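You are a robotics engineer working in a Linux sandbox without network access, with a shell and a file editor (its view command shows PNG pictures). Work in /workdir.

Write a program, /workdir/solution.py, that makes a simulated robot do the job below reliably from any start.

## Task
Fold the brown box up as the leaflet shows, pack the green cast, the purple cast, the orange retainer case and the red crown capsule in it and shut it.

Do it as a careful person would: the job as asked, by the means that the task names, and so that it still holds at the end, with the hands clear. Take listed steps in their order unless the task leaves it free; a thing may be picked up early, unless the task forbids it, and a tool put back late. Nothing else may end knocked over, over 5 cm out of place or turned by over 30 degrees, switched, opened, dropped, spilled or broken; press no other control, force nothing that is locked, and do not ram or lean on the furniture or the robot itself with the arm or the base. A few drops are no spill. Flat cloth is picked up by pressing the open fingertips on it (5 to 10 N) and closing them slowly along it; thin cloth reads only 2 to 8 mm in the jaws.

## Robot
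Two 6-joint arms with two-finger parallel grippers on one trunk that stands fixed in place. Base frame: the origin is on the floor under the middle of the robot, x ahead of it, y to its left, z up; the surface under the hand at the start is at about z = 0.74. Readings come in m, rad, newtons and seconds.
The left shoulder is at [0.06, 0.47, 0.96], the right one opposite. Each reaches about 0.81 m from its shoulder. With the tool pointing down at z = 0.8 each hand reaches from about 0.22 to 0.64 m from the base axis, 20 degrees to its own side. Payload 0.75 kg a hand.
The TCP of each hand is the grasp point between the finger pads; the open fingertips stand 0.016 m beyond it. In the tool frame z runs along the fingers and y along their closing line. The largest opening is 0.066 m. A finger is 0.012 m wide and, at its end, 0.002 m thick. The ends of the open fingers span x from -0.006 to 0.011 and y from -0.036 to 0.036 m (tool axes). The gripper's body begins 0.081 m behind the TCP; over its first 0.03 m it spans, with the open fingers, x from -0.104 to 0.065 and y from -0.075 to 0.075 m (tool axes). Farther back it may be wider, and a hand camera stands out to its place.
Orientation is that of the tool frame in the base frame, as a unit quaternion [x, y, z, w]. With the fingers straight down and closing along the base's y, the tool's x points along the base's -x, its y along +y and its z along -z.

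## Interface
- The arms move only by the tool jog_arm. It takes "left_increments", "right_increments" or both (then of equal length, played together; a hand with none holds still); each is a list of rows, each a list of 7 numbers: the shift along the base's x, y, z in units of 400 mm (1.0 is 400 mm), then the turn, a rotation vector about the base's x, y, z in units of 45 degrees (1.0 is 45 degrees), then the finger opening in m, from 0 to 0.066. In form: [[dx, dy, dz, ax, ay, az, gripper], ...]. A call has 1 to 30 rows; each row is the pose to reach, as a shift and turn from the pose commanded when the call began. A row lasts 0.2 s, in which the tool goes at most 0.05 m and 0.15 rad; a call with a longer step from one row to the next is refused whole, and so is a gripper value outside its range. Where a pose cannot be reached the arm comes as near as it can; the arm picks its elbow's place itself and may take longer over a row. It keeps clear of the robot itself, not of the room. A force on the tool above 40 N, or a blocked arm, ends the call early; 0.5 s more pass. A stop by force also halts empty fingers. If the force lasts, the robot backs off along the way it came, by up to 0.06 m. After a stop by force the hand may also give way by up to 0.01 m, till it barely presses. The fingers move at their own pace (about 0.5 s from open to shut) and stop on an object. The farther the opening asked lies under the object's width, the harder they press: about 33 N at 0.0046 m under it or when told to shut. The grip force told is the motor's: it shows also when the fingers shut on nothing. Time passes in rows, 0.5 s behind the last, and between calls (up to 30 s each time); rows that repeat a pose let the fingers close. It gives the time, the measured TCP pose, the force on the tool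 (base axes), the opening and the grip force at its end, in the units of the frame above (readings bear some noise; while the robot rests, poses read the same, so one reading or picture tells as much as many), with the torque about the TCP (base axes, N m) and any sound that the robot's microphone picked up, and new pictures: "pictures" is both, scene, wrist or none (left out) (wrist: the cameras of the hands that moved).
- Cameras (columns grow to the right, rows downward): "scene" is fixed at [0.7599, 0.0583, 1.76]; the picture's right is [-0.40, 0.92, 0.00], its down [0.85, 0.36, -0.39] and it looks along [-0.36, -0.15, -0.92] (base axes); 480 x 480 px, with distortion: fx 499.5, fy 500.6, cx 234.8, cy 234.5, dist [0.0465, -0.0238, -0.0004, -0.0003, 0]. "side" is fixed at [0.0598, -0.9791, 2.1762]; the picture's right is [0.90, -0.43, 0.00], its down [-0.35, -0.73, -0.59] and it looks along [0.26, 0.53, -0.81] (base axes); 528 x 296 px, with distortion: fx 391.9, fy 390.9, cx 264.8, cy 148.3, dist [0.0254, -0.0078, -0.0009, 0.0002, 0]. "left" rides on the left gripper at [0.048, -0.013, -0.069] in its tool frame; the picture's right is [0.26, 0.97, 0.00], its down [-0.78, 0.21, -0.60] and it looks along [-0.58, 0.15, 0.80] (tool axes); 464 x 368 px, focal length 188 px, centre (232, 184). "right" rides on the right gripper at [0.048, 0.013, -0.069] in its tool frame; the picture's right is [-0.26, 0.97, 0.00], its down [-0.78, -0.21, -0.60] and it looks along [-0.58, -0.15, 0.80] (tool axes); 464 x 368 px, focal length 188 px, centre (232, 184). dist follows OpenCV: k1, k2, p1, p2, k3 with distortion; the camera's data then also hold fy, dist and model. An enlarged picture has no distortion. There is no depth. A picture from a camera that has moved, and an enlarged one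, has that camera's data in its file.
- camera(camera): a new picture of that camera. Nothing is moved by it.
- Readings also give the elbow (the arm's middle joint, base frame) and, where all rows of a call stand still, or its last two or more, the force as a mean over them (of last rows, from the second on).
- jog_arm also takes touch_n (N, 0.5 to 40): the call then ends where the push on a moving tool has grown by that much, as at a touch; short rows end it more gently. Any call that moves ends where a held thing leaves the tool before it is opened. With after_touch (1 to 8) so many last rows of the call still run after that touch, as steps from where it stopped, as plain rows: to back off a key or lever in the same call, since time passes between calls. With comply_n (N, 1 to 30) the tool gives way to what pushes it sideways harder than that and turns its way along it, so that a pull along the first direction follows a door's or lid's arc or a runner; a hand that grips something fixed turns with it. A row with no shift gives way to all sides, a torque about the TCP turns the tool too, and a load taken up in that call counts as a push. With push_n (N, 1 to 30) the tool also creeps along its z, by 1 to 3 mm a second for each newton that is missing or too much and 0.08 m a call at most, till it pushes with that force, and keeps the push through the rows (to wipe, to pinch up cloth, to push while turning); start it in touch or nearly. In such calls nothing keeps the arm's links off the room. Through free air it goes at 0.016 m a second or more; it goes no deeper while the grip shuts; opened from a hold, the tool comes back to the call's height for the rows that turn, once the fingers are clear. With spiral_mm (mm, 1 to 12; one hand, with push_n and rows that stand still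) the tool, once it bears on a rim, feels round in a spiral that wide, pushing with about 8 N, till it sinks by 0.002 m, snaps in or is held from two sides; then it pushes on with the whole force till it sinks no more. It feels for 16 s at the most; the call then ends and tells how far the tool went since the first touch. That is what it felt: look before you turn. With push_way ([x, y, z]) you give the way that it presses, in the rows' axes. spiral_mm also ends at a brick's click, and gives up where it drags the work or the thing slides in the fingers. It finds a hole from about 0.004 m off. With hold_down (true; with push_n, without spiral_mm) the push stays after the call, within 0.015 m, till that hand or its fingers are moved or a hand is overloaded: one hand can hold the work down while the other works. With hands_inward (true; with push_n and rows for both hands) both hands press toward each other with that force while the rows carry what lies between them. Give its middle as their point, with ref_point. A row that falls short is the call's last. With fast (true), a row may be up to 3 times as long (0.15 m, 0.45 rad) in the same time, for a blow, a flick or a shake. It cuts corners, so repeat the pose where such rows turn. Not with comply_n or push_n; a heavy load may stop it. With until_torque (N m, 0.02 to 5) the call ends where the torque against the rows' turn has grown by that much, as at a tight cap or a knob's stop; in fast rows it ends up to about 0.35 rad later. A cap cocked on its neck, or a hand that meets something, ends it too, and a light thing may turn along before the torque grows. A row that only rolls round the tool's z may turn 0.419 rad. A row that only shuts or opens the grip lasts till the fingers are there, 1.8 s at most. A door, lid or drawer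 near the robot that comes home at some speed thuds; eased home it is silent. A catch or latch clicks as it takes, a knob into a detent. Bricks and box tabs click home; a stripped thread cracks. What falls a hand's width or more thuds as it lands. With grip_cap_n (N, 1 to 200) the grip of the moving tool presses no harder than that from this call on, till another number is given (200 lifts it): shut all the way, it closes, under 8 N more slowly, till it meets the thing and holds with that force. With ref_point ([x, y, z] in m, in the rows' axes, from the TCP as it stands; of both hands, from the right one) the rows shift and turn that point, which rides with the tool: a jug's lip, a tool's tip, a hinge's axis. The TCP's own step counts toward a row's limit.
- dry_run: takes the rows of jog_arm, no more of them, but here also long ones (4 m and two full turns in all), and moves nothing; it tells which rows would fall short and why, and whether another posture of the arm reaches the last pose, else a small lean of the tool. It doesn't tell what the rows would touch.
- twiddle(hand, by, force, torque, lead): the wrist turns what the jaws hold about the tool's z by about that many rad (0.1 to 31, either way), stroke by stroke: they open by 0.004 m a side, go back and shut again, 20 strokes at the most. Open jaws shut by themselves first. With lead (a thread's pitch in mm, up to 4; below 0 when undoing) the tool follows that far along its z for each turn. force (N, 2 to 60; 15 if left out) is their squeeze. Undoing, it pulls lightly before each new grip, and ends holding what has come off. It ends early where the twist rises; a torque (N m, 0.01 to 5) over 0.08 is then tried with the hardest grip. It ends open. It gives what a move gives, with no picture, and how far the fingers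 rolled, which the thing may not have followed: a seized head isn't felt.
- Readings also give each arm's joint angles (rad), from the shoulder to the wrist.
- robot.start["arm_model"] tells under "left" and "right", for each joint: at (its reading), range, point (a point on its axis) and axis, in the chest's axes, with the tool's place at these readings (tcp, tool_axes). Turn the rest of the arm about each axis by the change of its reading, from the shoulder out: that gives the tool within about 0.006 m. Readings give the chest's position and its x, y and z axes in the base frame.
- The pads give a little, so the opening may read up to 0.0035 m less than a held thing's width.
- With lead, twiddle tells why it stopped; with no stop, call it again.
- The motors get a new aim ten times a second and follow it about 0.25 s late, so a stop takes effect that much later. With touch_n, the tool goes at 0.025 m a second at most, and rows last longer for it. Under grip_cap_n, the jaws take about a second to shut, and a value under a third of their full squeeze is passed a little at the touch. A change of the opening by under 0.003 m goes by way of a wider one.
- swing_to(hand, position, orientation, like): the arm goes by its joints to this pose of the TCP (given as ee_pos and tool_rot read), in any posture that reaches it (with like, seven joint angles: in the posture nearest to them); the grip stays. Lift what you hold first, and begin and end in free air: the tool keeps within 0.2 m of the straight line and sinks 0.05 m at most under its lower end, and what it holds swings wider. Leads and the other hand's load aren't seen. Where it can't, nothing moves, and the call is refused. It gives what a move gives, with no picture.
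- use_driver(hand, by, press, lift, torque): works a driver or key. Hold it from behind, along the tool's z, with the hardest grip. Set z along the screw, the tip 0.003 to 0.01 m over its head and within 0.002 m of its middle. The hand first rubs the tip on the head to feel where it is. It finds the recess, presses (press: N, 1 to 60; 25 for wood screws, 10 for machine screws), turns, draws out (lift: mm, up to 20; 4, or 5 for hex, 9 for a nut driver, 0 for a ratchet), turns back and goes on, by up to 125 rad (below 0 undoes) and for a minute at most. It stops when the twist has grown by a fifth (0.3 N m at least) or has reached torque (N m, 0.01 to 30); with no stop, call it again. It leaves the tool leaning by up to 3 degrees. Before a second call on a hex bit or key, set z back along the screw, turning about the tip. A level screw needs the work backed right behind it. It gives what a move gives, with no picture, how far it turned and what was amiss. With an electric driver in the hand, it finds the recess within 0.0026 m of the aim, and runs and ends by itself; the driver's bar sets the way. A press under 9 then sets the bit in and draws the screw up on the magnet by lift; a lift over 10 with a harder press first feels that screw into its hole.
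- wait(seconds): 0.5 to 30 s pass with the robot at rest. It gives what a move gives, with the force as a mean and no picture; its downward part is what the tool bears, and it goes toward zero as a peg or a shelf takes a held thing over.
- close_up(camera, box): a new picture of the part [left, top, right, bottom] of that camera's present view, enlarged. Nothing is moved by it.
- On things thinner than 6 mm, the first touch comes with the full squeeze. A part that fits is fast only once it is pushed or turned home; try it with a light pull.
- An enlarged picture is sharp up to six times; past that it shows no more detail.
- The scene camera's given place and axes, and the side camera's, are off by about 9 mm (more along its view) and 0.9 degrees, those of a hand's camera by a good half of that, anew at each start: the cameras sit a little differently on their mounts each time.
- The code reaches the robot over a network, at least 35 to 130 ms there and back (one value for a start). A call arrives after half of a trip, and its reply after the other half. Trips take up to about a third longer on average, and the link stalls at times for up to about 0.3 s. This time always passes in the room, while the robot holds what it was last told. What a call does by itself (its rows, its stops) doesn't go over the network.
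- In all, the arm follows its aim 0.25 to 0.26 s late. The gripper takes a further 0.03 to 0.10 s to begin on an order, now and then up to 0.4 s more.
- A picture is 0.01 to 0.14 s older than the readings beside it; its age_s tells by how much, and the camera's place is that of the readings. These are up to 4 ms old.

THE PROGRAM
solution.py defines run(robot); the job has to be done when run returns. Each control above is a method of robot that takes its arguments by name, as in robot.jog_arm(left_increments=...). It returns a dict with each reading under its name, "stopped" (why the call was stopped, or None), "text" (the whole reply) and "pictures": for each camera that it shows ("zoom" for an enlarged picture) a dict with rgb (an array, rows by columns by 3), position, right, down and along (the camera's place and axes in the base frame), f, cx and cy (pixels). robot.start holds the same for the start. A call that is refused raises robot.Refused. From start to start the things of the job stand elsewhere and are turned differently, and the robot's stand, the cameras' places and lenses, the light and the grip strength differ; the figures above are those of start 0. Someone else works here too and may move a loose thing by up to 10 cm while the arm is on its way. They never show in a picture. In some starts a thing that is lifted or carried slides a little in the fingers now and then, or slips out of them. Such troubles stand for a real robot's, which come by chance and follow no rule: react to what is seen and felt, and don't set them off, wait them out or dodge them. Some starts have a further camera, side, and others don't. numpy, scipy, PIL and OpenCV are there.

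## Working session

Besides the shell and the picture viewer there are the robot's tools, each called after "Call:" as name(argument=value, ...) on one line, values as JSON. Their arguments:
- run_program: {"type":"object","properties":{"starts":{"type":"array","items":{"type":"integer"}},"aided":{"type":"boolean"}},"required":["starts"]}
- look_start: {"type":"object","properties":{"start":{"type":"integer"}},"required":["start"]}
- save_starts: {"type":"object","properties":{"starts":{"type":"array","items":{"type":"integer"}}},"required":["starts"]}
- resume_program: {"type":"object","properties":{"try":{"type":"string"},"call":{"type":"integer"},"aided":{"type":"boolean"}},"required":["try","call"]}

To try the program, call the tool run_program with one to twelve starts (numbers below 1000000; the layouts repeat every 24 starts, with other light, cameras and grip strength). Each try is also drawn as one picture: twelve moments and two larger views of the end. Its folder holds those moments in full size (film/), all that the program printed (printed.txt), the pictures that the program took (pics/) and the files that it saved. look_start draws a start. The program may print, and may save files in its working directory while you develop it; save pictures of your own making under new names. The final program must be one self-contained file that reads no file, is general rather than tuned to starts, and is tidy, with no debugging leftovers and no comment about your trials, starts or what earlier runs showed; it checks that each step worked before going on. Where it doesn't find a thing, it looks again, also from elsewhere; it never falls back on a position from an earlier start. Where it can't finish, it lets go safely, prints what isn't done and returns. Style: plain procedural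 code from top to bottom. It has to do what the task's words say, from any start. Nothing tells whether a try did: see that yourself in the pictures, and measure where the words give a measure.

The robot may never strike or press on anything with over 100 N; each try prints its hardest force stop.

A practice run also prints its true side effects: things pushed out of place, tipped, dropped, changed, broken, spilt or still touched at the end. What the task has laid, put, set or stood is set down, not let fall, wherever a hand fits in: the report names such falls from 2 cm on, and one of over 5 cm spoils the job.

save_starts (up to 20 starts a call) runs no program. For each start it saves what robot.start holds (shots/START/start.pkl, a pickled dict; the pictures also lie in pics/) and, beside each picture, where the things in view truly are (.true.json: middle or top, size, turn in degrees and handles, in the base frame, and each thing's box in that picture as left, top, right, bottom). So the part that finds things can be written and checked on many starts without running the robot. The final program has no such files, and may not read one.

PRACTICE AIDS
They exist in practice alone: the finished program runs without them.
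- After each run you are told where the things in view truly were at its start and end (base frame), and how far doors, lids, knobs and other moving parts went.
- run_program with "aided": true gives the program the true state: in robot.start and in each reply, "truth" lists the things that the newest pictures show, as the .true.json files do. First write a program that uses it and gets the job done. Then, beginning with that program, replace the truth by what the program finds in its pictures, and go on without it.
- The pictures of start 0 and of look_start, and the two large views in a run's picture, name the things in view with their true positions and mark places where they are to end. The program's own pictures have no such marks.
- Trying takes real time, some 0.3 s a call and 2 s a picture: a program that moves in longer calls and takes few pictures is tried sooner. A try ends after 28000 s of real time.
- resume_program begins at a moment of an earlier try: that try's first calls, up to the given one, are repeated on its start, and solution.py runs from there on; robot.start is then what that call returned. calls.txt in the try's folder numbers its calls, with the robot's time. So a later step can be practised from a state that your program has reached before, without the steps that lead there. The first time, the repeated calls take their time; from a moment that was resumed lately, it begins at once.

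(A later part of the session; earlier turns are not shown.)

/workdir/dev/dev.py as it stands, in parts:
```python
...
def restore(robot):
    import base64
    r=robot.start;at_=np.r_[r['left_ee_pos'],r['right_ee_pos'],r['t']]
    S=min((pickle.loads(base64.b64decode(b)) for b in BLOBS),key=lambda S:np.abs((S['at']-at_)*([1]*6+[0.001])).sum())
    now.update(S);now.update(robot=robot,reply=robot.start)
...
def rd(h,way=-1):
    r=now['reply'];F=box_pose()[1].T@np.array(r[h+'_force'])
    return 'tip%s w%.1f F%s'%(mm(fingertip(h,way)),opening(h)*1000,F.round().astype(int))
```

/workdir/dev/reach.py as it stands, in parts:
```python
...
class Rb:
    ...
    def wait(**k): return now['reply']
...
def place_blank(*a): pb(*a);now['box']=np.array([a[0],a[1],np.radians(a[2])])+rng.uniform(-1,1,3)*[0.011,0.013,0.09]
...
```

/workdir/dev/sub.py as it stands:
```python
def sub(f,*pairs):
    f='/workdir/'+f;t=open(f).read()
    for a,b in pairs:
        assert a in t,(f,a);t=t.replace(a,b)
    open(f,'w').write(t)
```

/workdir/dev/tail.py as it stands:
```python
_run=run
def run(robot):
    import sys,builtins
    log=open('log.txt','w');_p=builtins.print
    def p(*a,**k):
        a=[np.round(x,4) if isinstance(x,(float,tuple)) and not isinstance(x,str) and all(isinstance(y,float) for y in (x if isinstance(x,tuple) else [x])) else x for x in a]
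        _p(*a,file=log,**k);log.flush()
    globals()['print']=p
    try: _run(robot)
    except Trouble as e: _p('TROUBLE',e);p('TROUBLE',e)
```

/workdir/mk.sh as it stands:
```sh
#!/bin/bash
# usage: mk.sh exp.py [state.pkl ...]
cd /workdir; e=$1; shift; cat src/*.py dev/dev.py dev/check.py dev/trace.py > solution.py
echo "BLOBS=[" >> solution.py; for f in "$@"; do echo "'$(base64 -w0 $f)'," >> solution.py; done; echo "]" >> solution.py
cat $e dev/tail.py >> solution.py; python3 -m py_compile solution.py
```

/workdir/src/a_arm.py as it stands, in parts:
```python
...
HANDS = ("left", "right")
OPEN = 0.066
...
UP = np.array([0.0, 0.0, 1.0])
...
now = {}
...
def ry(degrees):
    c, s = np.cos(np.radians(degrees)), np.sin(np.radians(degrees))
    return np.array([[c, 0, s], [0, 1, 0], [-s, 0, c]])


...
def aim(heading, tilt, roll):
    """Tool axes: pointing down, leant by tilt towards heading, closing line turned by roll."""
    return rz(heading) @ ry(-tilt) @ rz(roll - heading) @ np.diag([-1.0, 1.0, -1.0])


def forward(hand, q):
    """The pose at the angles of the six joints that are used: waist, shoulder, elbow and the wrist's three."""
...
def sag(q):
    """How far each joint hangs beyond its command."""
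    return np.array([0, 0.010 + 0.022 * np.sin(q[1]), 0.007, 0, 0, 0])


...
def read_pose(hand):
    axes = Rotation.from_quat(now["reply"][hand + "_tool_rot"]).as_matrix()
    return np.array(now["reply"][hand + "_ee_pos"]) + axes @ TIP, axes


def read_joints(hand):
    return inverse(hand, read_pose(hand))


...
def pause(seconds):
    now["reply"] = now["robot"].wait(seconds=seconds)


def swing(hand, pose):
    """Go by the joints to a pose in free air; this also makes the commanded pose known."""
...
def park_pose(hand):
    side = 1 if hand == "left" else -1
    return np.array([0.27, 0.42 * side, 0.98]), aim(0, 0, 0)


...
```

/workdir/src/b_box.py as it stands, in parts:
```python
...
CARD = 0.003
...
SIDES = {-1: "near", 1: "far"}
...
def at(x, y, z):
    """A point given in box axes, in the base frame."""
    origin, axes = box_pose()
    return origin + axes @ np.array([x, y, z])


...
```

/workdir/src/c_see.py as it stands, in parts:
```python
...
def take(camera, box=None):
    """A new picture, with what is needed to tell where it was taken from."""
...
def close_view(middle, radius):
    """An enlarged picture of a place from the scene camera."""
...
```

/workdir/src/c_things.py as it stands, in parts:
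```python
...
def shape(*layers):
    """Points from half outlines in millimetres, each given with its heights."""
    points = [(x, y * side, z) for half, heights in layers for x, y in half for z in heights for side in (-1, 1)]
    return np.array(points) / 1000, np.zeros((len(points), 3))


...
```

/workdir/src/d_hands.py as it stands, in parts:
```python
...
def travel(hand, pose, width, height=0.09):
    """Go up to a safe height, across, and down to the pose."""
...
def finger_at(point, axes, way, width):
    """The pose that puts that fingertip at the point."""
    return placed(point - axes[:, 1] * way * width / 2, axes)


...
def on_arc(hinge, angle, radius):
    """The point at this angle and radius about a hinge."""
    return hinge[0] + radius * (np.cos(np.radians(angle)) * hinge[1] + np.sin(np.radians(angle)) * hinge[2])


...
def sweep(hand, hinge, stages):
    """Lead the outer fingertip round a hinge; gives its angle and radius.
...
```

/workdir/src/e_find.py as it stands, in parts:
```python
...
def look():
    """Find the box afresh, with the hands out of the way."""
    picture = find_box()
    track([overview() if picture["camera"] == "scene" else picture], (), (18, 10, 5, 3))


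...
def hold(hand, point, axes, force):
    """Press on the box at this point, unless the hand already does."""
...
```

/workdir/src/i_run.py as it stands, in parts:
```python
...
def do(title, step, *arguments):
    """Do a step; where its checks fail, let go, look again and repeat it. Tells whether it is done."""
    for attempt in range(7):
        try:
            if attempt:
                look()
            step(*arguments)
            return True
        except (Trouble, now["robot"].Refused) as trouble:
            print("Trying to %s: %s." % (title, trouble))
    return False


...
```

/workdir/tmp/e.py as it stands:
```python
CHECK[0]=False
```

View /workdir/tmp/a.png

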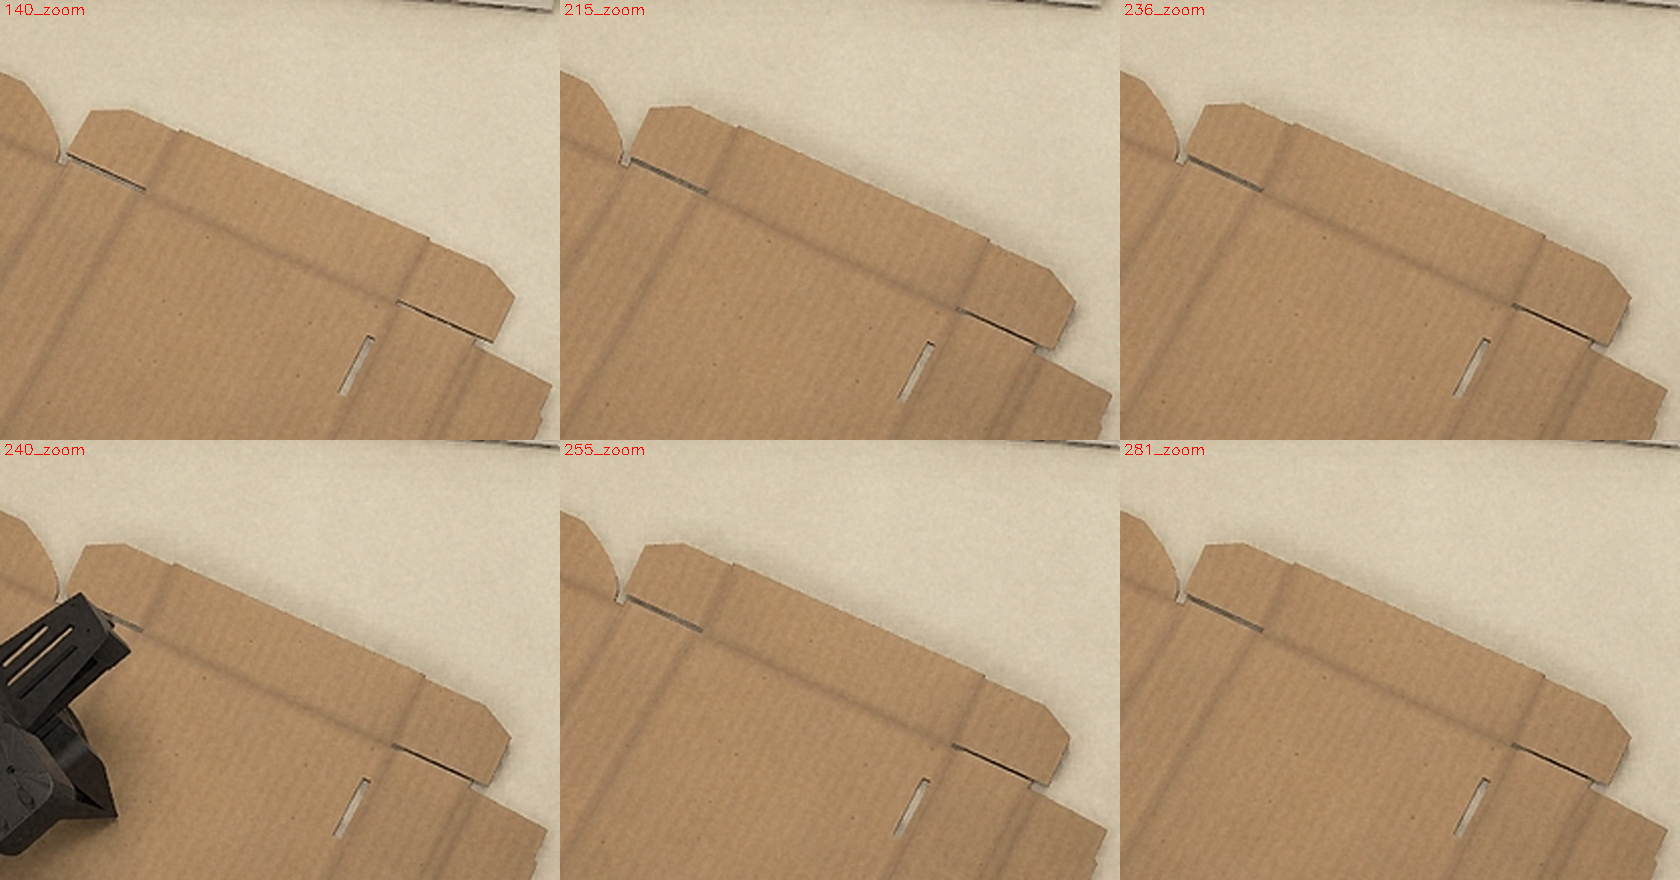

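```bash
cd /workdir && cat > tmp/e15.py <<'E'
def run(robot):
    restore(robot)
    for h in HANDS: now[h].update(command=read_pose(h),sure=False,press=0,grip=OPEN)
    pause(0.5)
    for h in HANDS: swing(h,park_pose(h))
    look()
    sign=1
    name, (hand, helper) = SIDES[sign] + " side", HANDS[::-sign]
    place_blank(max(0.375, now["edge"] + 0.11), 0.045, -25)
    along = -0.055 if sign > 0 else 0.06
    hold(helper, (-0.01 * sign, -0.7 * along, CARD), aim(-90 * sign, 33, -90 * sign - 30), 22)
    lean = 12 + max(0, now["box"][0] - 0.375) * 300 * (sign > 0)
    low, high = (ry(tilt * sign) @ aim(90 * sign, lean, 90 * sign) for tilt in (20, 8))
    hinge, under = (np.array([0.0915 * sign, along, CARD / 2]), sign * X, UP), np.clip(now["angles"][name] - 14, 2, 25)
    for down in (0,2,4,7):
        travel(hand, finger_at(on_arc(hinge, under, 0.06) + 0.012 * UP, low, -1, OPEN), OPEN)
        print('travel',rd(hand))
        sweep(hand, hinge, [(under + 10, 0.064, low, 0, 0), (under, 0.056, low, 0, -down)])
        print('down',down,rd(hand))
        take('right');close_view(at(0.13,along,0),0.06)
        sweep(hand, hinge, [(under, 0.056, low, 0, -down),(under, 0.038, low, 5, -down)])
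        print('in',down,rd(hand))
        take('right');close_view(at(0.13,along,0),0.06)
        sweep(hand, hinge, [(under, 0.038, low, 0, 0),(under, 0.065, low, 0, 0)])
E
./mk.sh tmp/e15.py runs/080_start136/state_181.pkl
```

```text
(no output)
```

Call:
resume_program(try="080_start136", call=181, aided=true)

```text
start 136: the program ran to its end; ended at 454 s after 71 calls; force stops 0; side effects: post box is still touched; picture: runs/082_start136/film.png
truly, at the start (base frame, m): brown box middle [0.446, 0.021, 0.741], turned 9.0 degrees; green cast middle [0.51, -0.312, 0.758], turned 91.0 degrees; brown box inside top [0.446, 0.023, 0.743], turned 9.0 degrees; purple cast middle [0.408, -0.229, 0.758], turned 91.0 degrees; orange retainer case middle [0.407, -0.315, 0.757], turned 91.0 degrees; red crown capsule middle [0.508, -0.223, 0.755], turned 91.0 degrees; brown box left side middle [0.333, 0.003, 0.741], turned to 0.0 degrees (shut 90.0, open 0.0); brown box left back ear middle [0.317, 0.105, 0.741], turned to 0.0 degrees (shut 90.0, open 0.0); brown box left front ear middle [0.35, -0.102, 0.741], turned to -0.0 degrees (shut 90.0, open 0.0); brown box back wall middle [0.429, 0.124, 0.741], turned to -0.0 degrees (shut 90.0, open 0.0); brown box front wall middle [0.462, -0.082, 0.741], turned to -0.0 degrees (shut 90.0, open 0.0); dispatch tray middle [0.458, -0.27, 0.746], turned 91.0 degrees; brown box wall top middle [0.466, -0.107, 0.741], turned to -0.0 degrees (shut 90.0, open 0.0); brown box left lid wing middle [0.31, 0.208, 0.741], turned to 0.0 degrees (shut 90.0, open 0.0); brown box inner wall middle [0.471, -0.132, 0.741], turned to 0.0 degrees (shut 90.0, open 0.0); teal t-shirt middle [0.486, -0.55, 0.785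], its own corners (two of the hem, then the upper outer ends) [[0.53, -0.414, 0.746], [0.505, -0.55, 0.745], [0.409, -0.464, 0.747], [0.565, -0.48, 0.745]], the middle of its top edge [0.477, -0.689, 0.753], 13% lying open
truly, at the end (base frame, m): brown box middle [0.417, 0.049, 0.741], turned -24.0 degrees; green cast middle [0.51, -0.312, 0.758], turned 91.0 degrees; brown box inside top [0.418, 0.05, 0.743], turned -24.0 degrees; purple cast middle [0.408, -0.229, 0.758], turned 91.0 degrees; orange retainer case middle [0.407, -0.315, 0.757], turned 91.0 degrees; red crown capsule middle [0.508, -0.223, 0.755], turned 91.0 degrees; brown box right front ear middle [0.477, -0.094, 0.75], turned to 0.6 degrees (shut 90.0, open 0.0); brown box back wall middle [0.459, 0.144, 0.741], turned to 0.2 degrees (shut 90.0, open 0.0); brown box right side middle [0.52, 0.004, 0.75], turned to 21.5 degrees (shut 90.0, open 0.0); brown box left side middle [0.317, 0.093, 0.756], turned to 39.3 degrees (shut 90.0, open 0.0); brown box left back ear middle [0.359, 0.188, 0.755], turned to -0.6 degrees (shut 90.0, open 0.0); brown box right back ear middle [0.562, 0.099, 0.75], turned to 1.1 degrees (shut 90.0, open 0.0); brown box front wall middle [0.375, -0.047, 0.742], turned to 0.0 degrees (shut 90.0, open 0.0); brown box wall top middle [0.365, -0.07, 0.742], turned to 0.5 degrees (shut 90.0, open 0.0); brown box lid middle [0.499, 0.235, 0.742], turned to -0.2 degrees (shut 90.0, open 0.0); brown box inner wall middle [0.355, -0.094, 0.742], turned to -0.0 degrees (shut 90.0, open 0.0)
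truly, parts that move: brown box left side turns from 90 (shut) to 0 (open) degrees: 0 at the start, 0 to 39.3 on the way, 39.3 at the end; brown box left back ear turns from 90 (shut) to 0 (open) degrees: 0 at the start, -0.6 to 0 on the way, -0.6 at the end; brown box left front ear turns from 90 (shut) to 0 (open) degrees: -0 at the start, -0.6 to -0 on the way, -0.6 at the end; brown box back wall turns from 90 (shut) to 0 (open) degrees: -0 at the start, -0.1 to 0.2 on the way, 0.2 at the end; brown box front wall turns from 90 (shut) to 0 (open) degrees: -0 at the start, -0.1 to 0.2 on the way, 0 at the end; brown box wall top turns from 90 (shut) to 0 (open) degrees: -0 at the start, -0 to 0.6 on the way, 0.5 at the end; brown box left lid wing turns from 90 (shut) to 0 (open) degrees: 0 at the start, 0 to 0.4 on the way, 0.3 at the end; brown box inner wall turns from 90 (shut) to 0 (open) degrees: 0 at the start, 0 to 0 on the way, -0 at the end
```

```bash
cd /workdir && cat runs/082_start136/log.txt
```

```text
   look  (421.4 34.6 -425.6) d(-4 3 0.4) ns=39
   look  (421.8 45.1 -423.5) d(-5 4 0.3)
   refine   d(-5 4 0.3) fs=16
travel tip[149.5 -57.3  16.7] w66.0 F[-4 -6  3]
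   sweep right (6 57.5) w66.0 d(-5 4 0.3)
down 0 tip[148.7 -55.6   7.2] w66.0 F[2 3 3]
   sweep right (6 37.3) w66.0 d(-5 4 0.3) fs=22
in 0 tip[128.6 -55.9   5.4] w66.0 F[12 13 -5]
   sweep right (5 67.2) w66.0 d(-5 4 0.3)
travel tip[151.9 -56.8  19.3] w66.0 F[0 2 3]
   sweep right (1.51 57.6) w65.2 d(-5 4 0.3)
down 2 tip[149.  -57.5   3. ] w65.2 F[ 6  4 11]
   sweep right (3.05 36.0) w66.0 d(-5 4 0.3)
in 2 tip[127.5 -56.    3.4] w66.0 F[11 12 -2]
   sweep right (6 66.3) w66.0 d(-5 4 0.3)
travel tip[150.9 -55.5  20.2] w66.0 F[3 2 3]
   sweep right (1.72 57.6) w65.6 d(-5 4 0.3)
down 4 tip[149.  -58.3   3.2] w65.6 F[4 1 9]
   sweep right (2.41 39.5) w66.0 d(-5 4 0.3)
in 4 tip[130.9 -58.1   3.2] w66.0 F[12  9  1]
   sweep right (6 65.1) w66.0 d(-5 4 0.3)
travel tip[150.2 -55.3  17.6] w66.0 F[2 1 3]
   sweep right (1.34 57.9) w64.6 d(-5 4 0.3)
down 7 tip[149.4 -57.4   2.9] w64.6 F[ 3  0 15]
   sweep right (2.22 43.9) w66.0 d(-5 4 0.3)
in 7 tip[135.3 -58.8   3.2] w66.0 F[ 7  6 -2]
   sweep right (6 65.9) w66.0 d(-5 4 0.3)
```

```bash
cd /workdir && ls runs/080_start136/film runs/081_start136/film; awk '$2>700 && $2<760 {printf "%s:%s:%s ", $1,$2,substr($4,1,3)}' runs/080_start136/calls.txt; echo; python3 - <<'E'
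import cv2,numpy as np,glob
fs=[f for f in sorted(glob.glob('runs/080_start136/film/*.png')) if any(k in f for k in ('468s','734s'))]+sorted(glob.glob('runs/081_start136/film/*.png'))[5:9]
ims=[]
for f in fs:
    im=cv2.imread(f);h,w=im.shape[:2];c=im[int(.22*h):int(.75*h),int(.08*w):int(.72*w)];c=cv2.resize(c,(600,500),interpolation=cv2.INTER_CUBIC);c=(255*(c/255.)**0.7).astype('u1');cv2.putText(c,f[5:8]+' '+f.split('/')[-1],(3,14),0,.5,(0,0,255),1);ims.append(c)
cv2.imwrite('tmp/a.png',np.vstack([np.hstack(ims[:3]),np.hstack(ims[3:6])]))
E
```

```text
runs/080_start136/film:
00_0s.png
01_52s.png
02_101s.png
03_153s.png
04_239s.png
05_361s.png
06_468s.png
07_546s.png
08_625s.png
09_734s.png
10_818s.png
11_896s.png

runs/081_start136/film:
00_0s.png
01_32s.png
02_58s.png
03_87s.png
04_114s.png
05_146s.png
06_180s.png
07_229s.png
08_288s.png
09_361s.png
10_410s.png
11_474s.png
298:701.0:jog 299:702.6:jog 300:702.7:clo 301:707.3:jog 302:713.8:jog 303:715.4:jog 304:716.8:jog 305:718.2:jog 306:719.5:jog 307:734.3:wai 308:738.1:jog 309:739.9:jog 310:746.1:jog 311:750.1:jog 312:750.3:cam 313:750.9:clo 314:751.3:clo 315:754.7:jog 316:755.8:wai 317:755.9:cam 
```

View /workdir/tmp/a.png

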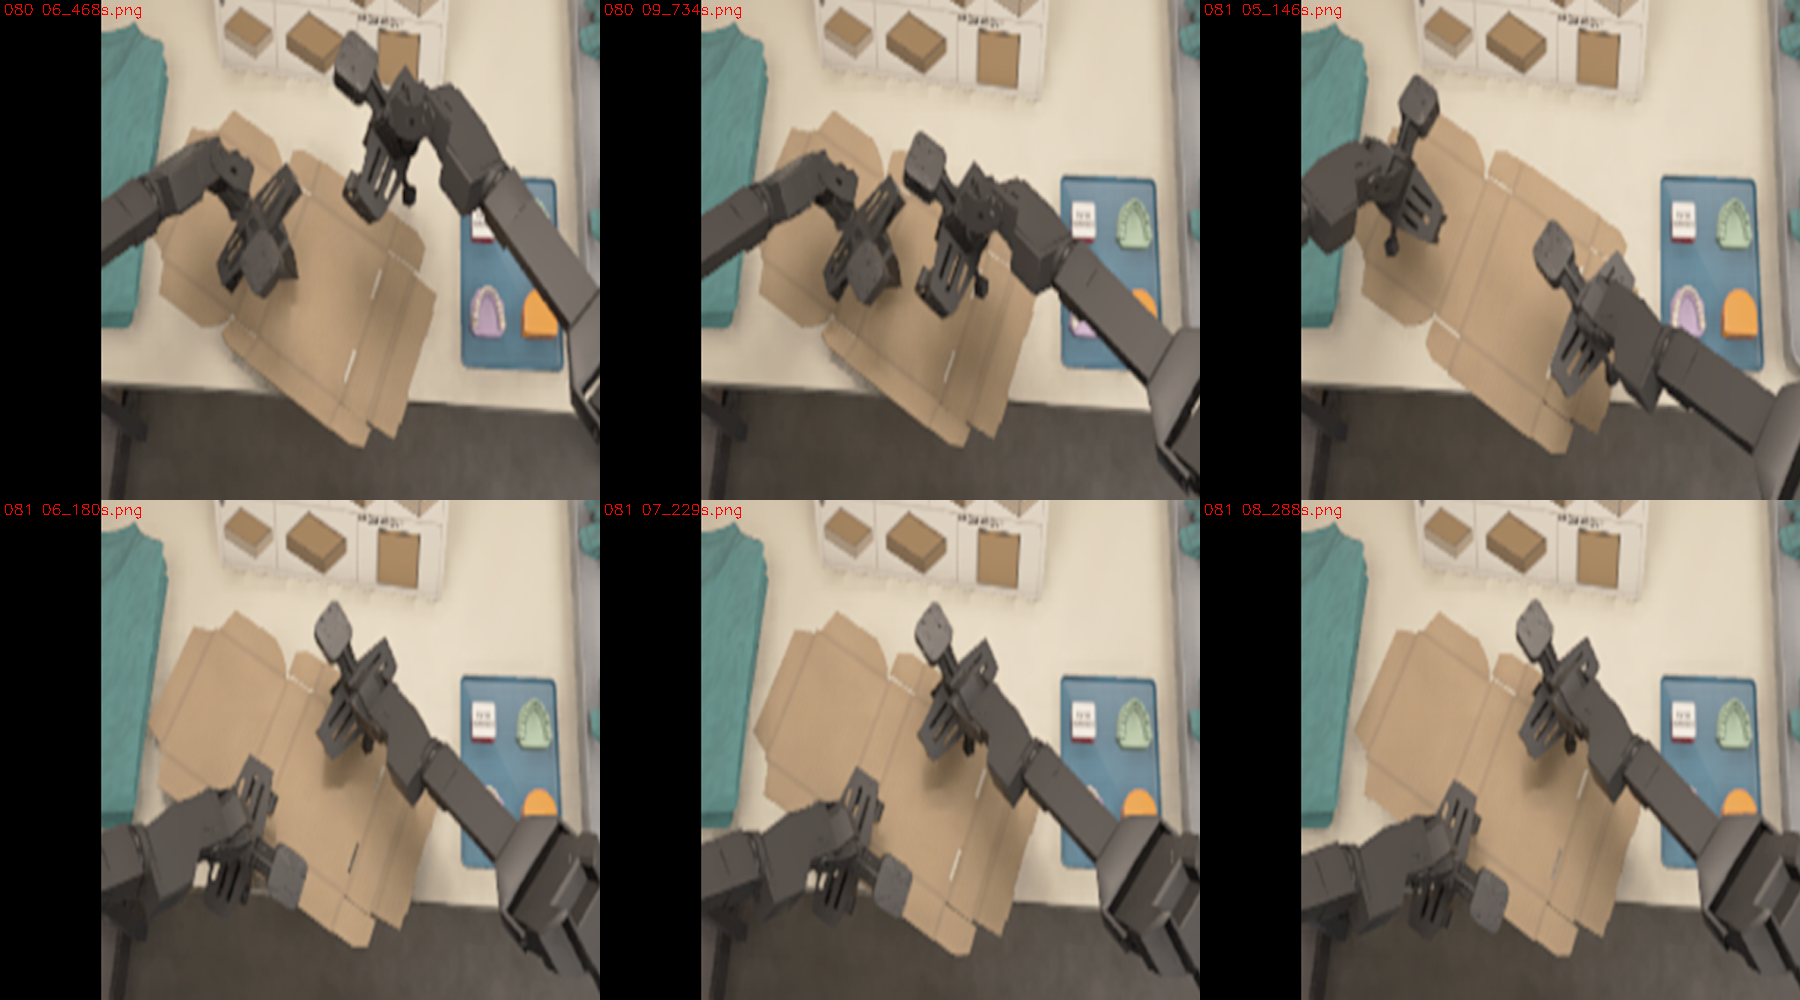

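```bash
cd /workdir && cat > solution.py <<'E'
import numpy as np
def show(t, r):
    print(t, r.get("stopped"), "R", np.round(r["right_ee_pos"], 4), np.round(r["right_force"], 1), "L", np.round(r["left_ee_pos"], 4), np.round(r["left_force"], 1))
def run(robot):
    print(robot.start["text"][:1500])
    show("start", robot.start)
    show("wait", robot.wait(seconds=1))
    for i in range(8):
        show("right up 5 mm", robot.jog_arm(right_increments=[[0, 0, 0.0125, 0, 0, 0, 0.0]] * 2))
E
```

```text
(no output)
```

Call:
resume_program(try="080_start136", call=170)

```text
start 136: the program ran to its end; ended at 364 s after 9 calls; force stops 0; side effects: post box left side is still touched; picture: runs/083_start136/film.png
truly, at the start (base frame, m): brown box middle [0.446, 0.021, 0.741], turned 9.0 degrees; green cast middle [0.51, -0.312, 0.758], turned 91.0 degrees; brown box inside top [0.446, 0.023, 0.743], turned 9.0 degrees; purple cast middle [0.408, -0.229, 0.758], turned 91.0 degrees; orange retainer case middle [0.407, -0.315, 0.757], turned 91.0 degrees; red crown capsule middle [0.508, -0.223, 0.755], turned 91.0 degrees; brown box left side middle [0.333, 0.003, 0.741], turned to 0.0 degrees (shut 90.0, open 0.0); brown box left back ear middle [0.317, 0.105, 0.741], turned to 0.0 degrees (shut 90.0, open 0.0); brown box left front ear middle [0.35, -0.102, 0.741], turned to -0.0 degrees (shut 90.0, open 0.0); brown box back wall middle [0.429, 0.124, 0.741], turned to -0.0 degrees (shut 90.0, open 0.0); brown box front wall middle [0.462, -0.082, 0.741], turned to -0.0 degrees (shut 90.0, open 0.0); dispatch tray middle [0.458, -0.27, 0.746], turned 91.0 degrees; brown box wall top middle [0.466, -0.107, 0.741], turned to -0.0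 degrees (shut 90.0, open 0.0); brown box left lid wing middle [0.31, 0.208, 0.741], turned to 0.0 degrees (shut 90.0, open 0.0); brown box inner wall middle [0.471, -0.132, 0.741], turned to 0.0 degrees (shut 90.0, open 0.0); teal t-shirt middle [0.486, -0.55, 0.785], its own corners (two of the hem, then the upper outer ends) [[0.53, -0.414, 0.746], [0.505, -0.55, 0.745], [0.409, -0.464, 0.747], [0.565, -0.48, 0.745]], the middle of its top edge [0.477, -0.689, 0.753], 13% lying open
truly, at the end (base frame, m): brown box middle [0.423, 0.035, 0.777], turned -23.0 degrees; green cast middle [0.51, -0.312, 0.758], turned 91.0 degrees; brown box inside top [0.424, 0.037, 0.778], turned -23.0 degrees; purple cast middle [0.408, -0.229, 0.758], turned 91.0 degrees; orange retainer case middle [0.407, -0.315, 0.757], turned 91.0 degrees; red crown capsule middle [0.508, -0.223, 0.755], turned 91.0 degrees; brown box left back ear middle [0.388, 0.163, 0.834], turned to -0.5 degrees (shut 90.0, open 0.0); brown box right side middle [0.521, -0.007, 0.742], turned to 21.8 degrees (shut 90.0, open 0.0); brown box left side middle [0.347, 0.068, 0.834], turned to 73.4 degrees (shut 90.0, open 0.0); brown box right back ear middle [0.562, 0.088, 0.743], turned to 1.4 degrees (shut 90.0, open 0.0); brown box back wall middle [0.465, 0.131, 0.779], turned to 4.3 degrees (shut 90.0, open 0.0); brown box left lid wing middle [0.42, 0.26, 0.83], turned to 0.4 degrees (shut 90.0, open 0.0); brown box right front ear middle [0.479, -0.105, 0.742], turned to 0.1 degrees (shut 90.0, open 0.0); brown box lid middle [0.508, 0.219, 0.79], turned to 3.3 degrees (shut 90.0, open 0.0); brown box front wall middle [0.381, -0.061, 0.777], turned to 1.1 degrees (shut 90.0, open 0.0); brown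 box left front ear middle [0.304, -0.03, 0.834], turned to -0.4 degrees (shut 90.0, open 0.0)
truly, parts that move: brown box left side turns from 90 (shut) to 0 (open) degrees: 0 at the start, -0.1 to 73.4 on the way, 73.4 at the end; brown box left back ear turns from 90 (shut) to 0 (open) degrees: 0 at the start, -0.5 to 0.1 on the way, -0.5 at the end; brown box left front ear turns from 90 (shut) to 0 (open) degrees: -0 at the start, -0.5 to 0.1 on the way, -0.4 at the end; brown box back wall turns from 90 (shut) to 0 (open) degrees: -0 at the start, -0.1 to 13.2 on the way, 4.3 at the end; brown box front wall turns from 90 (shut) to 0 (open) degrees: -0 at the start, -0.1 to 1.7 on the way, 1.1 at the end; brown box wall top turns from 90 (shut) to 0 (open) degrees: -0 at the start, -0 to 0.7 on the way, 0.6 at the end; brown box left lid wing turns from 90 (shut) to 0 (open) degrees: 0 at the start, 0 to 0.5 on the way, 0.4 at the end; brown box inner wall turns from 90 (shut) to 0 (open) degrees: 0 at the start, 0 to 0 on the way, -0 at the end
t: 354.5
left_ee_pos: [0.3787, 0.1318, 0.8473]
left_tool_rot: [0.847, 0.525, -0.03, -0.076]
left_force: [7.7, -5.7, 0.3]
left_wrist_torque: [0.12, 0.0, 0.05]
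left_gripper_width: 0.0028
left_grip_force: 25.0
left_joint angles: [0.805, 0.623, 0.0, 1.374, 0.026, 1.304, -1.239]
left_elbow: [0.2149, 0.3091, 1.1689]
right_ee_pos: [0.5334, 0.0292, 0.7649]
right_tool_rot: [-0.352, 0.872, 0.139, 0.309]
right_force: [4.9, 6.6, 0.5]
right_wrist_torque: [-0.24, 0.21, 0.0]
right_gripper_width: 0.0
right_grip_force: 19.2
right_joint angles: [0.813, 1.07, 0.0, 0.962, -0.007, 0.421, 0.049]
right_elbow: [0.2611, -0.2581, 1.0519]
left joints allow a turn about the tool's z of: [1.745, -4.189]
chest position: [0.0001, -0.0, 0.96]
chest axes: [[1.0, 0.0, 0.0], [0.0, 1.0, 0.0], [0.0, 0.0, 1.0]]
stopped in row 12 (left hand): the held thing left the tool; the commanded pose is now the measured one
start stopped in row 12 (left hand): the held thing left the tool; the commanded pose is now the measured one R [0.5334 0.0292 0.7649] [4.9 6.6 0.5] L [0.3787 0.1318 0.8473] [ 7.7 -5.7  0.3]
wait None R [0.5332 0.0294 0.7649] [3.1 6.  0.8] L [0.3786 0.132  0.8471] [ 6.3 -4.9 -0.1]
right up 5 mm None R [0.5329 0.0295 0.765 ] [ 3.9  6.4 -1.6] L [0.3785 0.132  0.847 ] [ 5.1 -4.4  0.2]
right up 5 mm None R [0.5323 0.0293 0.7651] [ 8.6 10.  -3.9] L [0.3785 0.1321 0.847 ] [ 6.2 -4.   0.3]
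right up 5 mm None R [0.5313 0.0284 0.7653] [ 9.7 12.  -5.3] L [0.3783 0.1321 0.8469] [ 4.6 -2.9 -0.5]
right up 5 mm None R [0.5306 0.0274 0.7656] [10.3 12.  -7.1] L [0.3782 0.1322 0.8468] [ 4.4 -4.2  0.1]
right up 5 mm None R [0.5306 0.0274 0.7708] [11.1 11.2 -7.1] L [0.3782 0.1324 0.8467] [ 3.9 -1.8  0.5]
right up 5 mm None R [0.5309 0.0275 0.776 ] [11.3 11.7 -6.4] L [0.378  0.1324 0.8467] [ 4.1 -2.8  1.1]
right up 5 mm None R [0.531  0.0276 0.7811] [11.5 11.8 -6. ] L [0.3779 0.1324 0.8466] [ 2.6 -3.5 -1.2]
right up 5 mm None R [0.5304 0.0268 0.7845] [ 3.5  5.4 -5.2] L [0.3779 0.1325 0.8466] [ 3.5 -2.   0.9]
```

```bash
cd /workdir && cp bak/final_079.py solution.py
```

```text
(no output)
```

```bash
cd /workdir && cat runs/*/log.txt runs/*/printed.txt 2>/dev/null | grep -E '>>|stopped' | sed -E 's/[0-9]+(\.[0-9]+)?/N/g' | cut -c1-170 | sort | uniq -c | sort -rn | head -30; grep -n "stopped\|sure" src/*.py; cat src/g_pack.py
```

```text
     27    >> heard: click, click
     20    >> stopped in row N (right hand): the force on the tool passed its limit at N N (the readings are from after the stop); the commanded pose is now the measured one
     19    >> stopped in row N (left hand): the force on the tool passed its limit at N N (the readings are from after the stop); the commanded pose is now the measured one
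      9    >> left hand out of reach, approached as far as the arm can: row N (row N: the arm would meet the robot's body; short by N m and N rad)
      5    >> stops so far: N, the hardest at N N
      4    >> stopped in row N (right hand): the held thing left the tool; the commanded pose is now the measured one
      4    >> left hand out of reach, approached as far as the arm can: row N (row N: joint N at its end (N is at the shoulder); short by N m and N rad)
      1 {'stopped': None, 'text': 'left hand would fall short: row N (row N: the arm is stretched; short by N m and N rad; no clear posture reaches the last pose from here)', 'le
      1 {'stopped': None, 'text': 'every row is in reach', 'every row is in reach': '', 'pictures': {}}
      1 stopped in row N (left hand): the held thing left the tool; the commanded pose is now the measured one
      1 start stopped in row N (left hand): the held thing left the tool; the commanded pose is now the measured one R [N N N] [N N N] L [N N N] [ N -N  N]
      1 ['stopped', 'text', 't', 'left_ee_pos', 'left_tool_rot', 'left_force', 'left_wrist_torque', 'left_gripper_width', 'left_grip_force', 'left_joint angles', 'left_elbow', 'r
      1 N times; it has an f, cx and cy of its own dict_keys(['stopped', 'text', 'N times; it has an f, cx and cy of its own', 'truth', 'pictures'])
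      1 N N N   >> left hand out of reach, approached as far as the arm can: row N (row N: the arm would meet the robot's body; short by N m and N rad)
      1 False stopped in row N (right hand): the force on the tool passed its limit at N N (the readings are from after the stop); the commanded pose is now the measured one
      1 False stopped in row N (left hand): the force on the tool passed its limit at N N (the readings are from after the stop); the commanded pose is now the measured one
      1    >> stopped in row N (left hand): the held thing left the tool; the commanded pose is now the measured one
src/a_arm.py:182:        stopped = now["reply"]["stopped"] or ""
src/a_arm.py:183:        if stopped or "out of reach" in now["reply"]["text"]:
src/a_arm.py:184:            for hand in HANDS if "force" in stopped else orders:
src/a_arm.py:186:                share = 1 if "force" in stopped else 0.4
src/a_arm.py:187:                now[hand].update(command=forward(hand, q - share * sag(q)), sure=False)
src/a_arm.py:204:    stopped = now["reply"]["stopped"] or ""
src/a_arm.py:207:            ease(hand, -now[hand]["press"] * (0.75 if hand in stopped else 1) * UP)
src/a_arm.py:246:    now[hand].update(command=pose, sure=True)
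src/a_arm.py:261:        now[hand] = {"command": (point, axes), "sure": False, "grip": min(opening(hand), OPEN), "press": 0,
src/d_hands.py:41:    if not now[hand]["sure"]:
src/d_hands.py:76:    if np.linalg.norm(where(hand)[0] - park_pose(hand)[0]) > 0.03 or not now[hand]["sure"]:
src/e_find.py:86:    """Make sure that the box which a hand holds is where it was thought to be, and note its small shift."""
src/e_find.py:95:    """Make sure that the box has not been moved; for a tiny shift, the look without a hand in the way counts."""
src/f_fold.py:188:    """Measure how far the back wall has sprung back with the lid."""
src/g_pack.py:72:    """Move with a thing in the right hand, and make sure that it is still there."""
src/h_shut.py:93:    """Shut the lid, and make sure with the hands clear that it stays so."""


# ---------------------------------------------------------------- packing

# Where each thing goes in the box, clear of the room that the wings and the flap will need.
CELLS = {"green cast": (-0.038, 0.042), "purple cast": (0.038, 0.042),
         "orange retainer case": (-0.038, -0.031), "red crown capsule": (0.038, -0.029)}
GRIP_HEIGHT, CARRY_HEIGHT = 0.0115, 0.072


def thing_views():
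    """Pictures of the tray and the box: from the hand where it is, from the scene camera, then from elsewhere."""
    yield take("right")
    park("right")
    yield close_view(np.array([0.42, -0.17, TABLE]), 0.3)
    over_box = now["box"][0], now["box"][1] - 0.09, 90
    for x, y, roll in ((0.42, -0.38, 90), over_box, (0.3, -0.25, 0), (0.5, -0.2, -130)):
        travel("right", within_reach("right", (np.array([x, y, TABLE + 0.16]), aim(0, 0, roll))), OPEN, 0.16)
        yield take("right")


def search(name):
    """The place of a thing, from the first picture that shows it well, or else from the best one."""
    best = None, np.inf
    for picture in thing_views():
        best = min(best, find_thing(name, picture), key=lambda found: found[1])
        if best[1] < 0.0013:
            break
    check(best[1] < 0.003, "the %s is not to be seen" % name)
    return best[0]


def is_packed(name, picture):
    """Whether the picture shows the thing in its cell, and out of the way of the wings and the flap."""
    place, misfit = find_thing(name, picture)
    if misfit > 0.003:
        return False
    points = next(iter(THINGS[name].values()))[0] @ rz(np.degrees(place[2])).T + [place[0], place[1], FLOOR]
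    x, y, _ = np.array([in_box(point) for point in points]).T
    near_cell = np.linalg.norm(in_box(np.r_[place[:2], FLOOR])[:2] - CELLS[name]) < 0.016
    return near_cell and np.abs(x).max() < 0.082 and -0.068 < y.min() and y.max() < 0.084


def grasp_pose(place, tilt):
    """The fingers close along the thing's x axis, and the hand leans across it, away from the shoulder."""
    reach = place[:2] - SHOULDER["right"][:2]
    lowest = np.degrees(np.arctan2(reach[1], reach[0])) - 65
    roll = (np.degrees(place[2]) + 90 - lowest) % 180 + lowest
    return np.r_[place[:2], TABLE + GRIP_HEIGHT], aim(roll, tilt, roll)


def pick(name, place, tilt):
    """Look at the thing from close by until it lies under the hand, and take it; gives the hand's pose."""
    for _ in range(4):
        if name == "red crown capsule":
            place[2] = (place[2] + np.pi / 4) % (np.pi / 2) - np.pi / 4
        pose = grasp_pose(place, tilt)
        if np.linalg.norm(where("right")[0] - backed(pose, 0.06)[0]) < 0.008 \
                and np.linalg.norm(turn_between(where("right")[1], pose[1])) < 0.15:
            break
        travel("right", backed(pose, 0.06), OPEN, 0.085)
        pause(0.5)
        place, misfit = find_thing(name, take("right"))
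        check(misfit < 0.0035, "the %s is no longer where it was" % name)
    move("right", [backed(pose, 0.035)], 0.008)
    move("right", [pose], 0.008)
    check(grip("right", 0.0, cap=22) > 0.018, "the fingers have missed the %s" % name)
    return where("right")


def carry(name, poses, step, force=None):
    """Move with a thing in the right hand, and make sure that it is still there."""
    unhindered = move("right", poses, step, force=force)
    if not unhindered:
        pause(2)
    check(opening("right") > 0.018, "the %s has slipped from the fingers" % name)
    check(unhindered, "the %s has met something on its way" % name)


def over(pose):
    """The pose at the height at which a thing clears the walls."""
    return raised(pose, TABLE + CARRY_HEIGHT - pose[0][2])


def set_down(name, pose):
    """Lower the thing until it bears on the ground, let go and draw back."""
    carry(name, [over(pose), raised(pose, 0.012)], 0.01)
    carry(name, [raised(pose, -0.001)], 0.004, -4 * UP)
    grip("right", min(OPEN, opening("right") + 0.012))
    move("right", [backed(where("right"), 0.09)], 0.012)
    grip("right", OPEN)


def pack(name):
    """Bring a thing to its cell; if the box is gone meanwhile, put the thing back."""
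    look()
    place_box()
    place = search(name)
    tilt = 10 + max(0, now["box"][0] - 0.385) * 280
    source = pick(name, place, tilt)
    cell = (*CELLS[name], source[0][2] - TABLE), aim(90, tilt, 90)
    try:
        carry(name, [over(source)], 0.012)
        carry(name, [over(placed(*cell))], 0.02)
        confirm()
        set_down(name, placed(*cell))
    except Trouble:
        if opening("right") > 0.018:
            set_down(name, source)
        raise
    check(any(is_packed(name, picture) for picture in thing_views()), "the %s does not lie in its place" % name)
```

```bash
cd /workdir && PYTHONPATH=dev python3 - <<'E'
from sub import sub
sub('src/a_arm.py',
('''        stopped = now["reply"]["stopped"] or ""
        if stopped or "out of reach" in now["reply"]["text"]:
            for hand in HANDS if "force" in stopped else orders:
                q = read_joints(hand)
                share = 1 if "force" in stopped else 0.4
                now[hand].update(command=forward(hand, q - share * sag(q)), sure=False)
''','''        stopped = now["reply"]["stopped"]
        if stopped or "out of reach" in now["reply"]["text"]:
            # Any stop sets the commanded poses of both hands to where they are.
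            for hand in HANDS if stopped else orders:
                q = read_joints(hand)
                now[hand].update(command=forward(hand, q - (1 if stopped else 0.4) * sag(q)), sure=False)
'''),
('(0.75 if hand in stopped else 1)','(0.75 if hand + " hand" in stopped else 1)'))
sub('src/i_run.py',
('''            if attempt:
                look()
''','''            if attempt:
                for hand in HANDS:
                    now[hand]["sure"] = False
                look()
'''),
('"""Do a step; where its checks fail, let go, look again and repeat it. Tells whether it is done."""',
 '"""Do a step; where its checks fail, let go, set the arms right, look again and repeat it. Tells if it is done."""'))
E
awk 'length>120' src/*.py; diff -r bak/src_079 src; cat src/h_shut.py; grep -n "#" src/*.py | grep -v -- '-----' | cut -c1-170
```

```text
diff -r bak/src_079/a_arm.py src/a_arm.py
182c182
<         stopped = now["reply"]["stopped"] or ""
---
>         stopped = now["reply"]["stopped"]
184c184,185
<             for hand in HANDS if "force" in stopped else orders:
---
>             # Any stop sets the commanded poses of both hands to where they are.
>             for hand in HANDS if stopped else orders:
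186,187c187
<                 share = 1 if "force" in stopped else 0.4
<                 now[hand].update(command=forward(hand, q - share * sag(q)), sure=False)
---
>                 now[hand].update(command=forward(hand, q - (1 if stopped else 0.4) * sag(q)), sure=False)
207c207
<             ease(hand, -now[hand]["press"] * (0.75 if hand in stopped else 1) * UP)
---
>             ease(hand, -now[hand]["press"] * (0.75 if hand + " hand" in stopped else 1) * UP)
diff -r bak/src_079/i_run.py src/i_run.py
18c18
<     """Do a step; where its checks fail, let go, look again and repeat it. Tells whether it is done."""
---
>     """Do a step; where its checks fail, let go, set the arms right, look again and repeat it. Tells if it is done."""
21a22,23
>                 for hand in HANDS:
>                     now[hand]["sure"] = False


# ---------------------------------------------------------------- shutting

def outside_of(name, along, wall, lid, flap=0):
    """A point on the outer face of the lid or its flap, this far from its crease, in box axes."""
    origin, axes = panel_poses(angles={"back wall": wall, "lid": lid, "flap": flap})[name]
    return in_box(origin + axes @ [0, PANELS[name]["pivot"][1] + along, 0])


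def lid_finger(wall, lid, along, tilt):
    """The left hand's pose with its front finger on the lid; the other finger comes to lie behind the back wall."""
    return finger_at(outside_of("lid", along, wall, lid), aim(-90, tilt, 0), -1, OPEN)


def flap_finger(lid, flap, along):
    """The right hand's pose with its shut fingers on the outside of the flap."""
    return placed(outside_of("flap", along, 91, lid, flap) - 0.0014 * Y, aim(90, 45, 0))


def push_lid():
    """Bring a straight lid over with one finger; its stiff crease takes the back wall up first."""
    wall, lid = min(53, now["angles"]["back wall"]), min(8, now["angles"]["lid"])
    start = lid_finger(wall - 8, lid, 0.14, 52)
    travel("left", backed(start, 0.05), OPEN, 0.22)
    move("left", [start], 0.015)
    stages = [(wall - 8, lid, 0.14, 52), (65, 8, 0.135, 48), (91, 14, 0.125, 44), (91, 30, 0.095, 40),
              (91, 42, 0.07, 36), (91, 55, 0.052, 33), (91, 67, 0.05, 31)]
    return follow({"left": [lid_finger(*row) for row in spread(stages, 7)]})


def push_back_wall():
    """Bring a lid over that is already creased: push the back wall up, then open the other finger over the lid."""
    stages = [(outside_of("back wall", 0.037, wall, 0), aim(-90, tilt, 0), width, -push * Y)
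              for wall, tilt, width, push in ((30, 58, 0, 0), (60, 58, 0, 1), (91, 58, 0, 3), (91, 58, 0.03, 3),
                                              (91, 50, OPEN, 3), (91, 31, OPEN, 3))]
    travel("left", backed(placed(*stages[0][:2]), 0.05), 0.0, 0.12)
    move("left", [placed(*stages[0][:2])], 0.015)
    return lead("left", stages)


def bring_lid_over():
    """Hold the box with the right hand, and bring the lid over with the left until the wings are in the box."""
    hold("right", (0, -0.0785, 0.047), aim(90, 50, 0), 20)
    unhindered = push_lid() if now["angles"]["lid"] < 25 else push_back_wall()
    # From here on, the lid would spring back to these angles if it were let go.
    now["angles"].update({"back wall": 50, "lid": 45})
    check(unhindered and follow({"left": [lid_finger(91, 67, along, 31) for along in (0.053, 0.056, 0.059, 0.06)]},
                                forces={"left": -3 * UP - 3 * box_pose()[1] @ Y}), "the lid does not come over")


def tuck_flap():
    """Push the flap well in with the right hand, and lower the lid so that the flap passes behind the front wall."""
    ahead = box_pose()[1] @ Y
    ease("right", -3 * UP)
    now["right"]["press"] = 0
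    move("right", [backed(where("right"), 0.04), backed(flap_finger(67, 40, 0.024), 0.02)], 0.012)
    follow({"right": [flap_finger(*row) for row in spread([(67, 40, 0.024), (67, 80, 0.023), (68, 118, 0.022)], 5)]},
           forces={"right": ahead * np.linspace(0, 7, 10)[:, None]})
    for stages in ([(68, 118, 0.022, 31), (75, 118, 0.024, 25)], [(75, 118, 0.024, 25), (81, 112, 0.016, 20)]):
        rows = spread(stages, 4)
        follow({"right": [flap_finger(lid, flap, along) for lid, flap, along, _ in rows],
                "left": [lid_finger(91, lid, 0.061, tilt) for lid, _, _, tilt in rows]},
               forces={"right": 7 * ahead - 2 * UP, "left": -6 * UP - 5 * ahead})
    move("right", [raised(backed(where("right"), 0.02), 0.01)], 0.008)


def press_lid():
    """Press the lid level, with one finger on its edge and one on the front wall; tells whether it went down."""
    axes = aim(90, 8, 0)
    travel("right", placed((0, -0.064, 0.085), axes), 0.024)
    move("right", [placed((0, -0.064, 0.05), axes)], 0.004, force=-10 * UP)
    now["right"]["press"] = 10
    pause(12)
    flush = in_box(where("right")[0])[2] < 0.058
    move("left", [backed(where("left"), 0.05)], 0.012)
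    return flush


def prepare_lid():
    """See how the open lid stands, and crease its flap again if that has been flattened."""
    place_box()
    if now["angles"]["lid"] > 25:
        pictures = [overview(), inspect()]
        find_angle(pictures, "lid", np.arange(-5, 66, 4))
        track(pictures, ("back wall", "lid"), (10, 5, 3))
    if now["angles"]["flap"] < 40:
        fold_flap()
    look_at_lid()


def shut_lid():
    """Shut the lid, and make sure with the hands clear that it stays so."""
    look()
    if now["angles"]["back wall"] < 80:
        prepare_lid()
        bring_lid_over()
        tuck_flap()
    flush = press_lid()
    for hand in HANDS:
        park(hand)
    pictures = [overview(), inspect()]
    if any(is_packed(name, picture) for name in CELLS for picture in pictures):
        # A flap that has missed the box is pressed flat, and the lid springs up.
        now["angles"].update({"back wall": 50, "lid": 54, "flap": 25})
        raise Trouble("the lid has sprung open")
    now["angles"].update({"back wall": 90, "lid": 90, "flap": 90})
    track(pictures, (), (10, 5, 3))
    check(flush and find_angle(pictures, "lid", np.arange(60, 96, 3)) > 82, "the lid is not level")
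src/a_arm.py:18:# What the program knows at present: the robot, its last reply, both arms and the box.
src/a_arm.py:32:# A pose is (point, axes). The point of a hand is midway between the ends of its fingers.
src/a_arm.py:184:            # Any stop sets the commanded poses of both hands to where they are.
src/a_arm.py:203:    # A stop takes the load off both hands, so the one that holds the box has to press again.
src/b_box.py:3:# Box axes: x across the base, y from the front wall to the lid, z up from the table.
src/b_box.py:4:# The near side is at -x and the far side at +x. Angles are 0 when flat and 90 when shut.
src/c_see.py:4:# The two corners of the open fingers that a hand's camera sees best, in the tool's axes.
src/c_things.py:4:# A thing's x axis is the line along which the fingers close on it. A shape is a set of
src/c_things.py:5:# points, each with the way it has to face to be seen (zero if any way will do).
src/c_things.py:24:# The colours and shapes by which each thing is known.
src/d_hands.py:4:# Points and tool axes given to these functions are in box axes; poses are in the base frame.
src/d_hands.py:46:        # The wrist has to go the long way round.
src/e_find.py:5:# Views of the flat blank for the right hand: place over the base, heading, tilt, roll.
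src/f_fold.py:89:# The way of the finger that rolls the inner wall over the upright front wall, in degrees, millimetres and newtons:
src/f_fold.py:90:# the inner wall's bend, the finger's y and z, the hand's tilt and opening, and the forces onward and down.
src/f_fold.py:141:        # The step is being repeated, so the walls may be bent in any way.
src/f_fold.py:205:    # The lid is led to a slope at which the wrist has room for the whole twist.
src/f_fold.py:221:    # If the flap leans away from the hand, the fingers come from above and straighten it.
src/g_pack.py:5:# Where each thing goes in the box, clear of the room that the wings and the flap will need.
src/h_shut.py:46:    # From here on, the lid would spring back to these angles if it were let go.
src/h_shut.py:104:        # A flap that has missed the box is pressed flat, and the lid springs up.
```

```bash
cd /workdir && PYTHONPATH=dev python3 - <<'E'
from sub import sub
sub('src/i_run.py',
('''                for hand in HANDS:
                    now[hand]["sure"] = False
                look()
''','''                look()
                for hand in HANDS:
                    swing(hand, park_pose(hand))
'''),
('"""Do a step; where its checks fail, let go, set the arms right, look again and repeat it. Tells if it is done."""',
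 '"""Do a step; where its checks fail, let go, look again and repeat it. Tells whether it is done."""'))
E
sed -n 17,32p src/i_run.py; awk 'length>120' src/*.py; ./mk.sh tmp/e.py; python3 dev/reach.py 6; cp -r src bak/src_084; cat src/*.py > solution.py; python3 -m py_compile solution.py; cp solution.py bak/final_084.py
```

```text
def do(title, step, *arguments):
    """Do a step; where its checks fail, let go, look again and repeat it. Tells whether it is done."""
    for attempt in range(7):
        try:
            if attempt:
                look()
                for hand in HANDS:
                    swing(hand, park_pose(hand))
            step(*arguments)
            return True
        except (Trouble, now["robot"].Refused) as trouble:
            print("Trying to %s: %s." % (title, trouble))
    return False


def run(robot):
```

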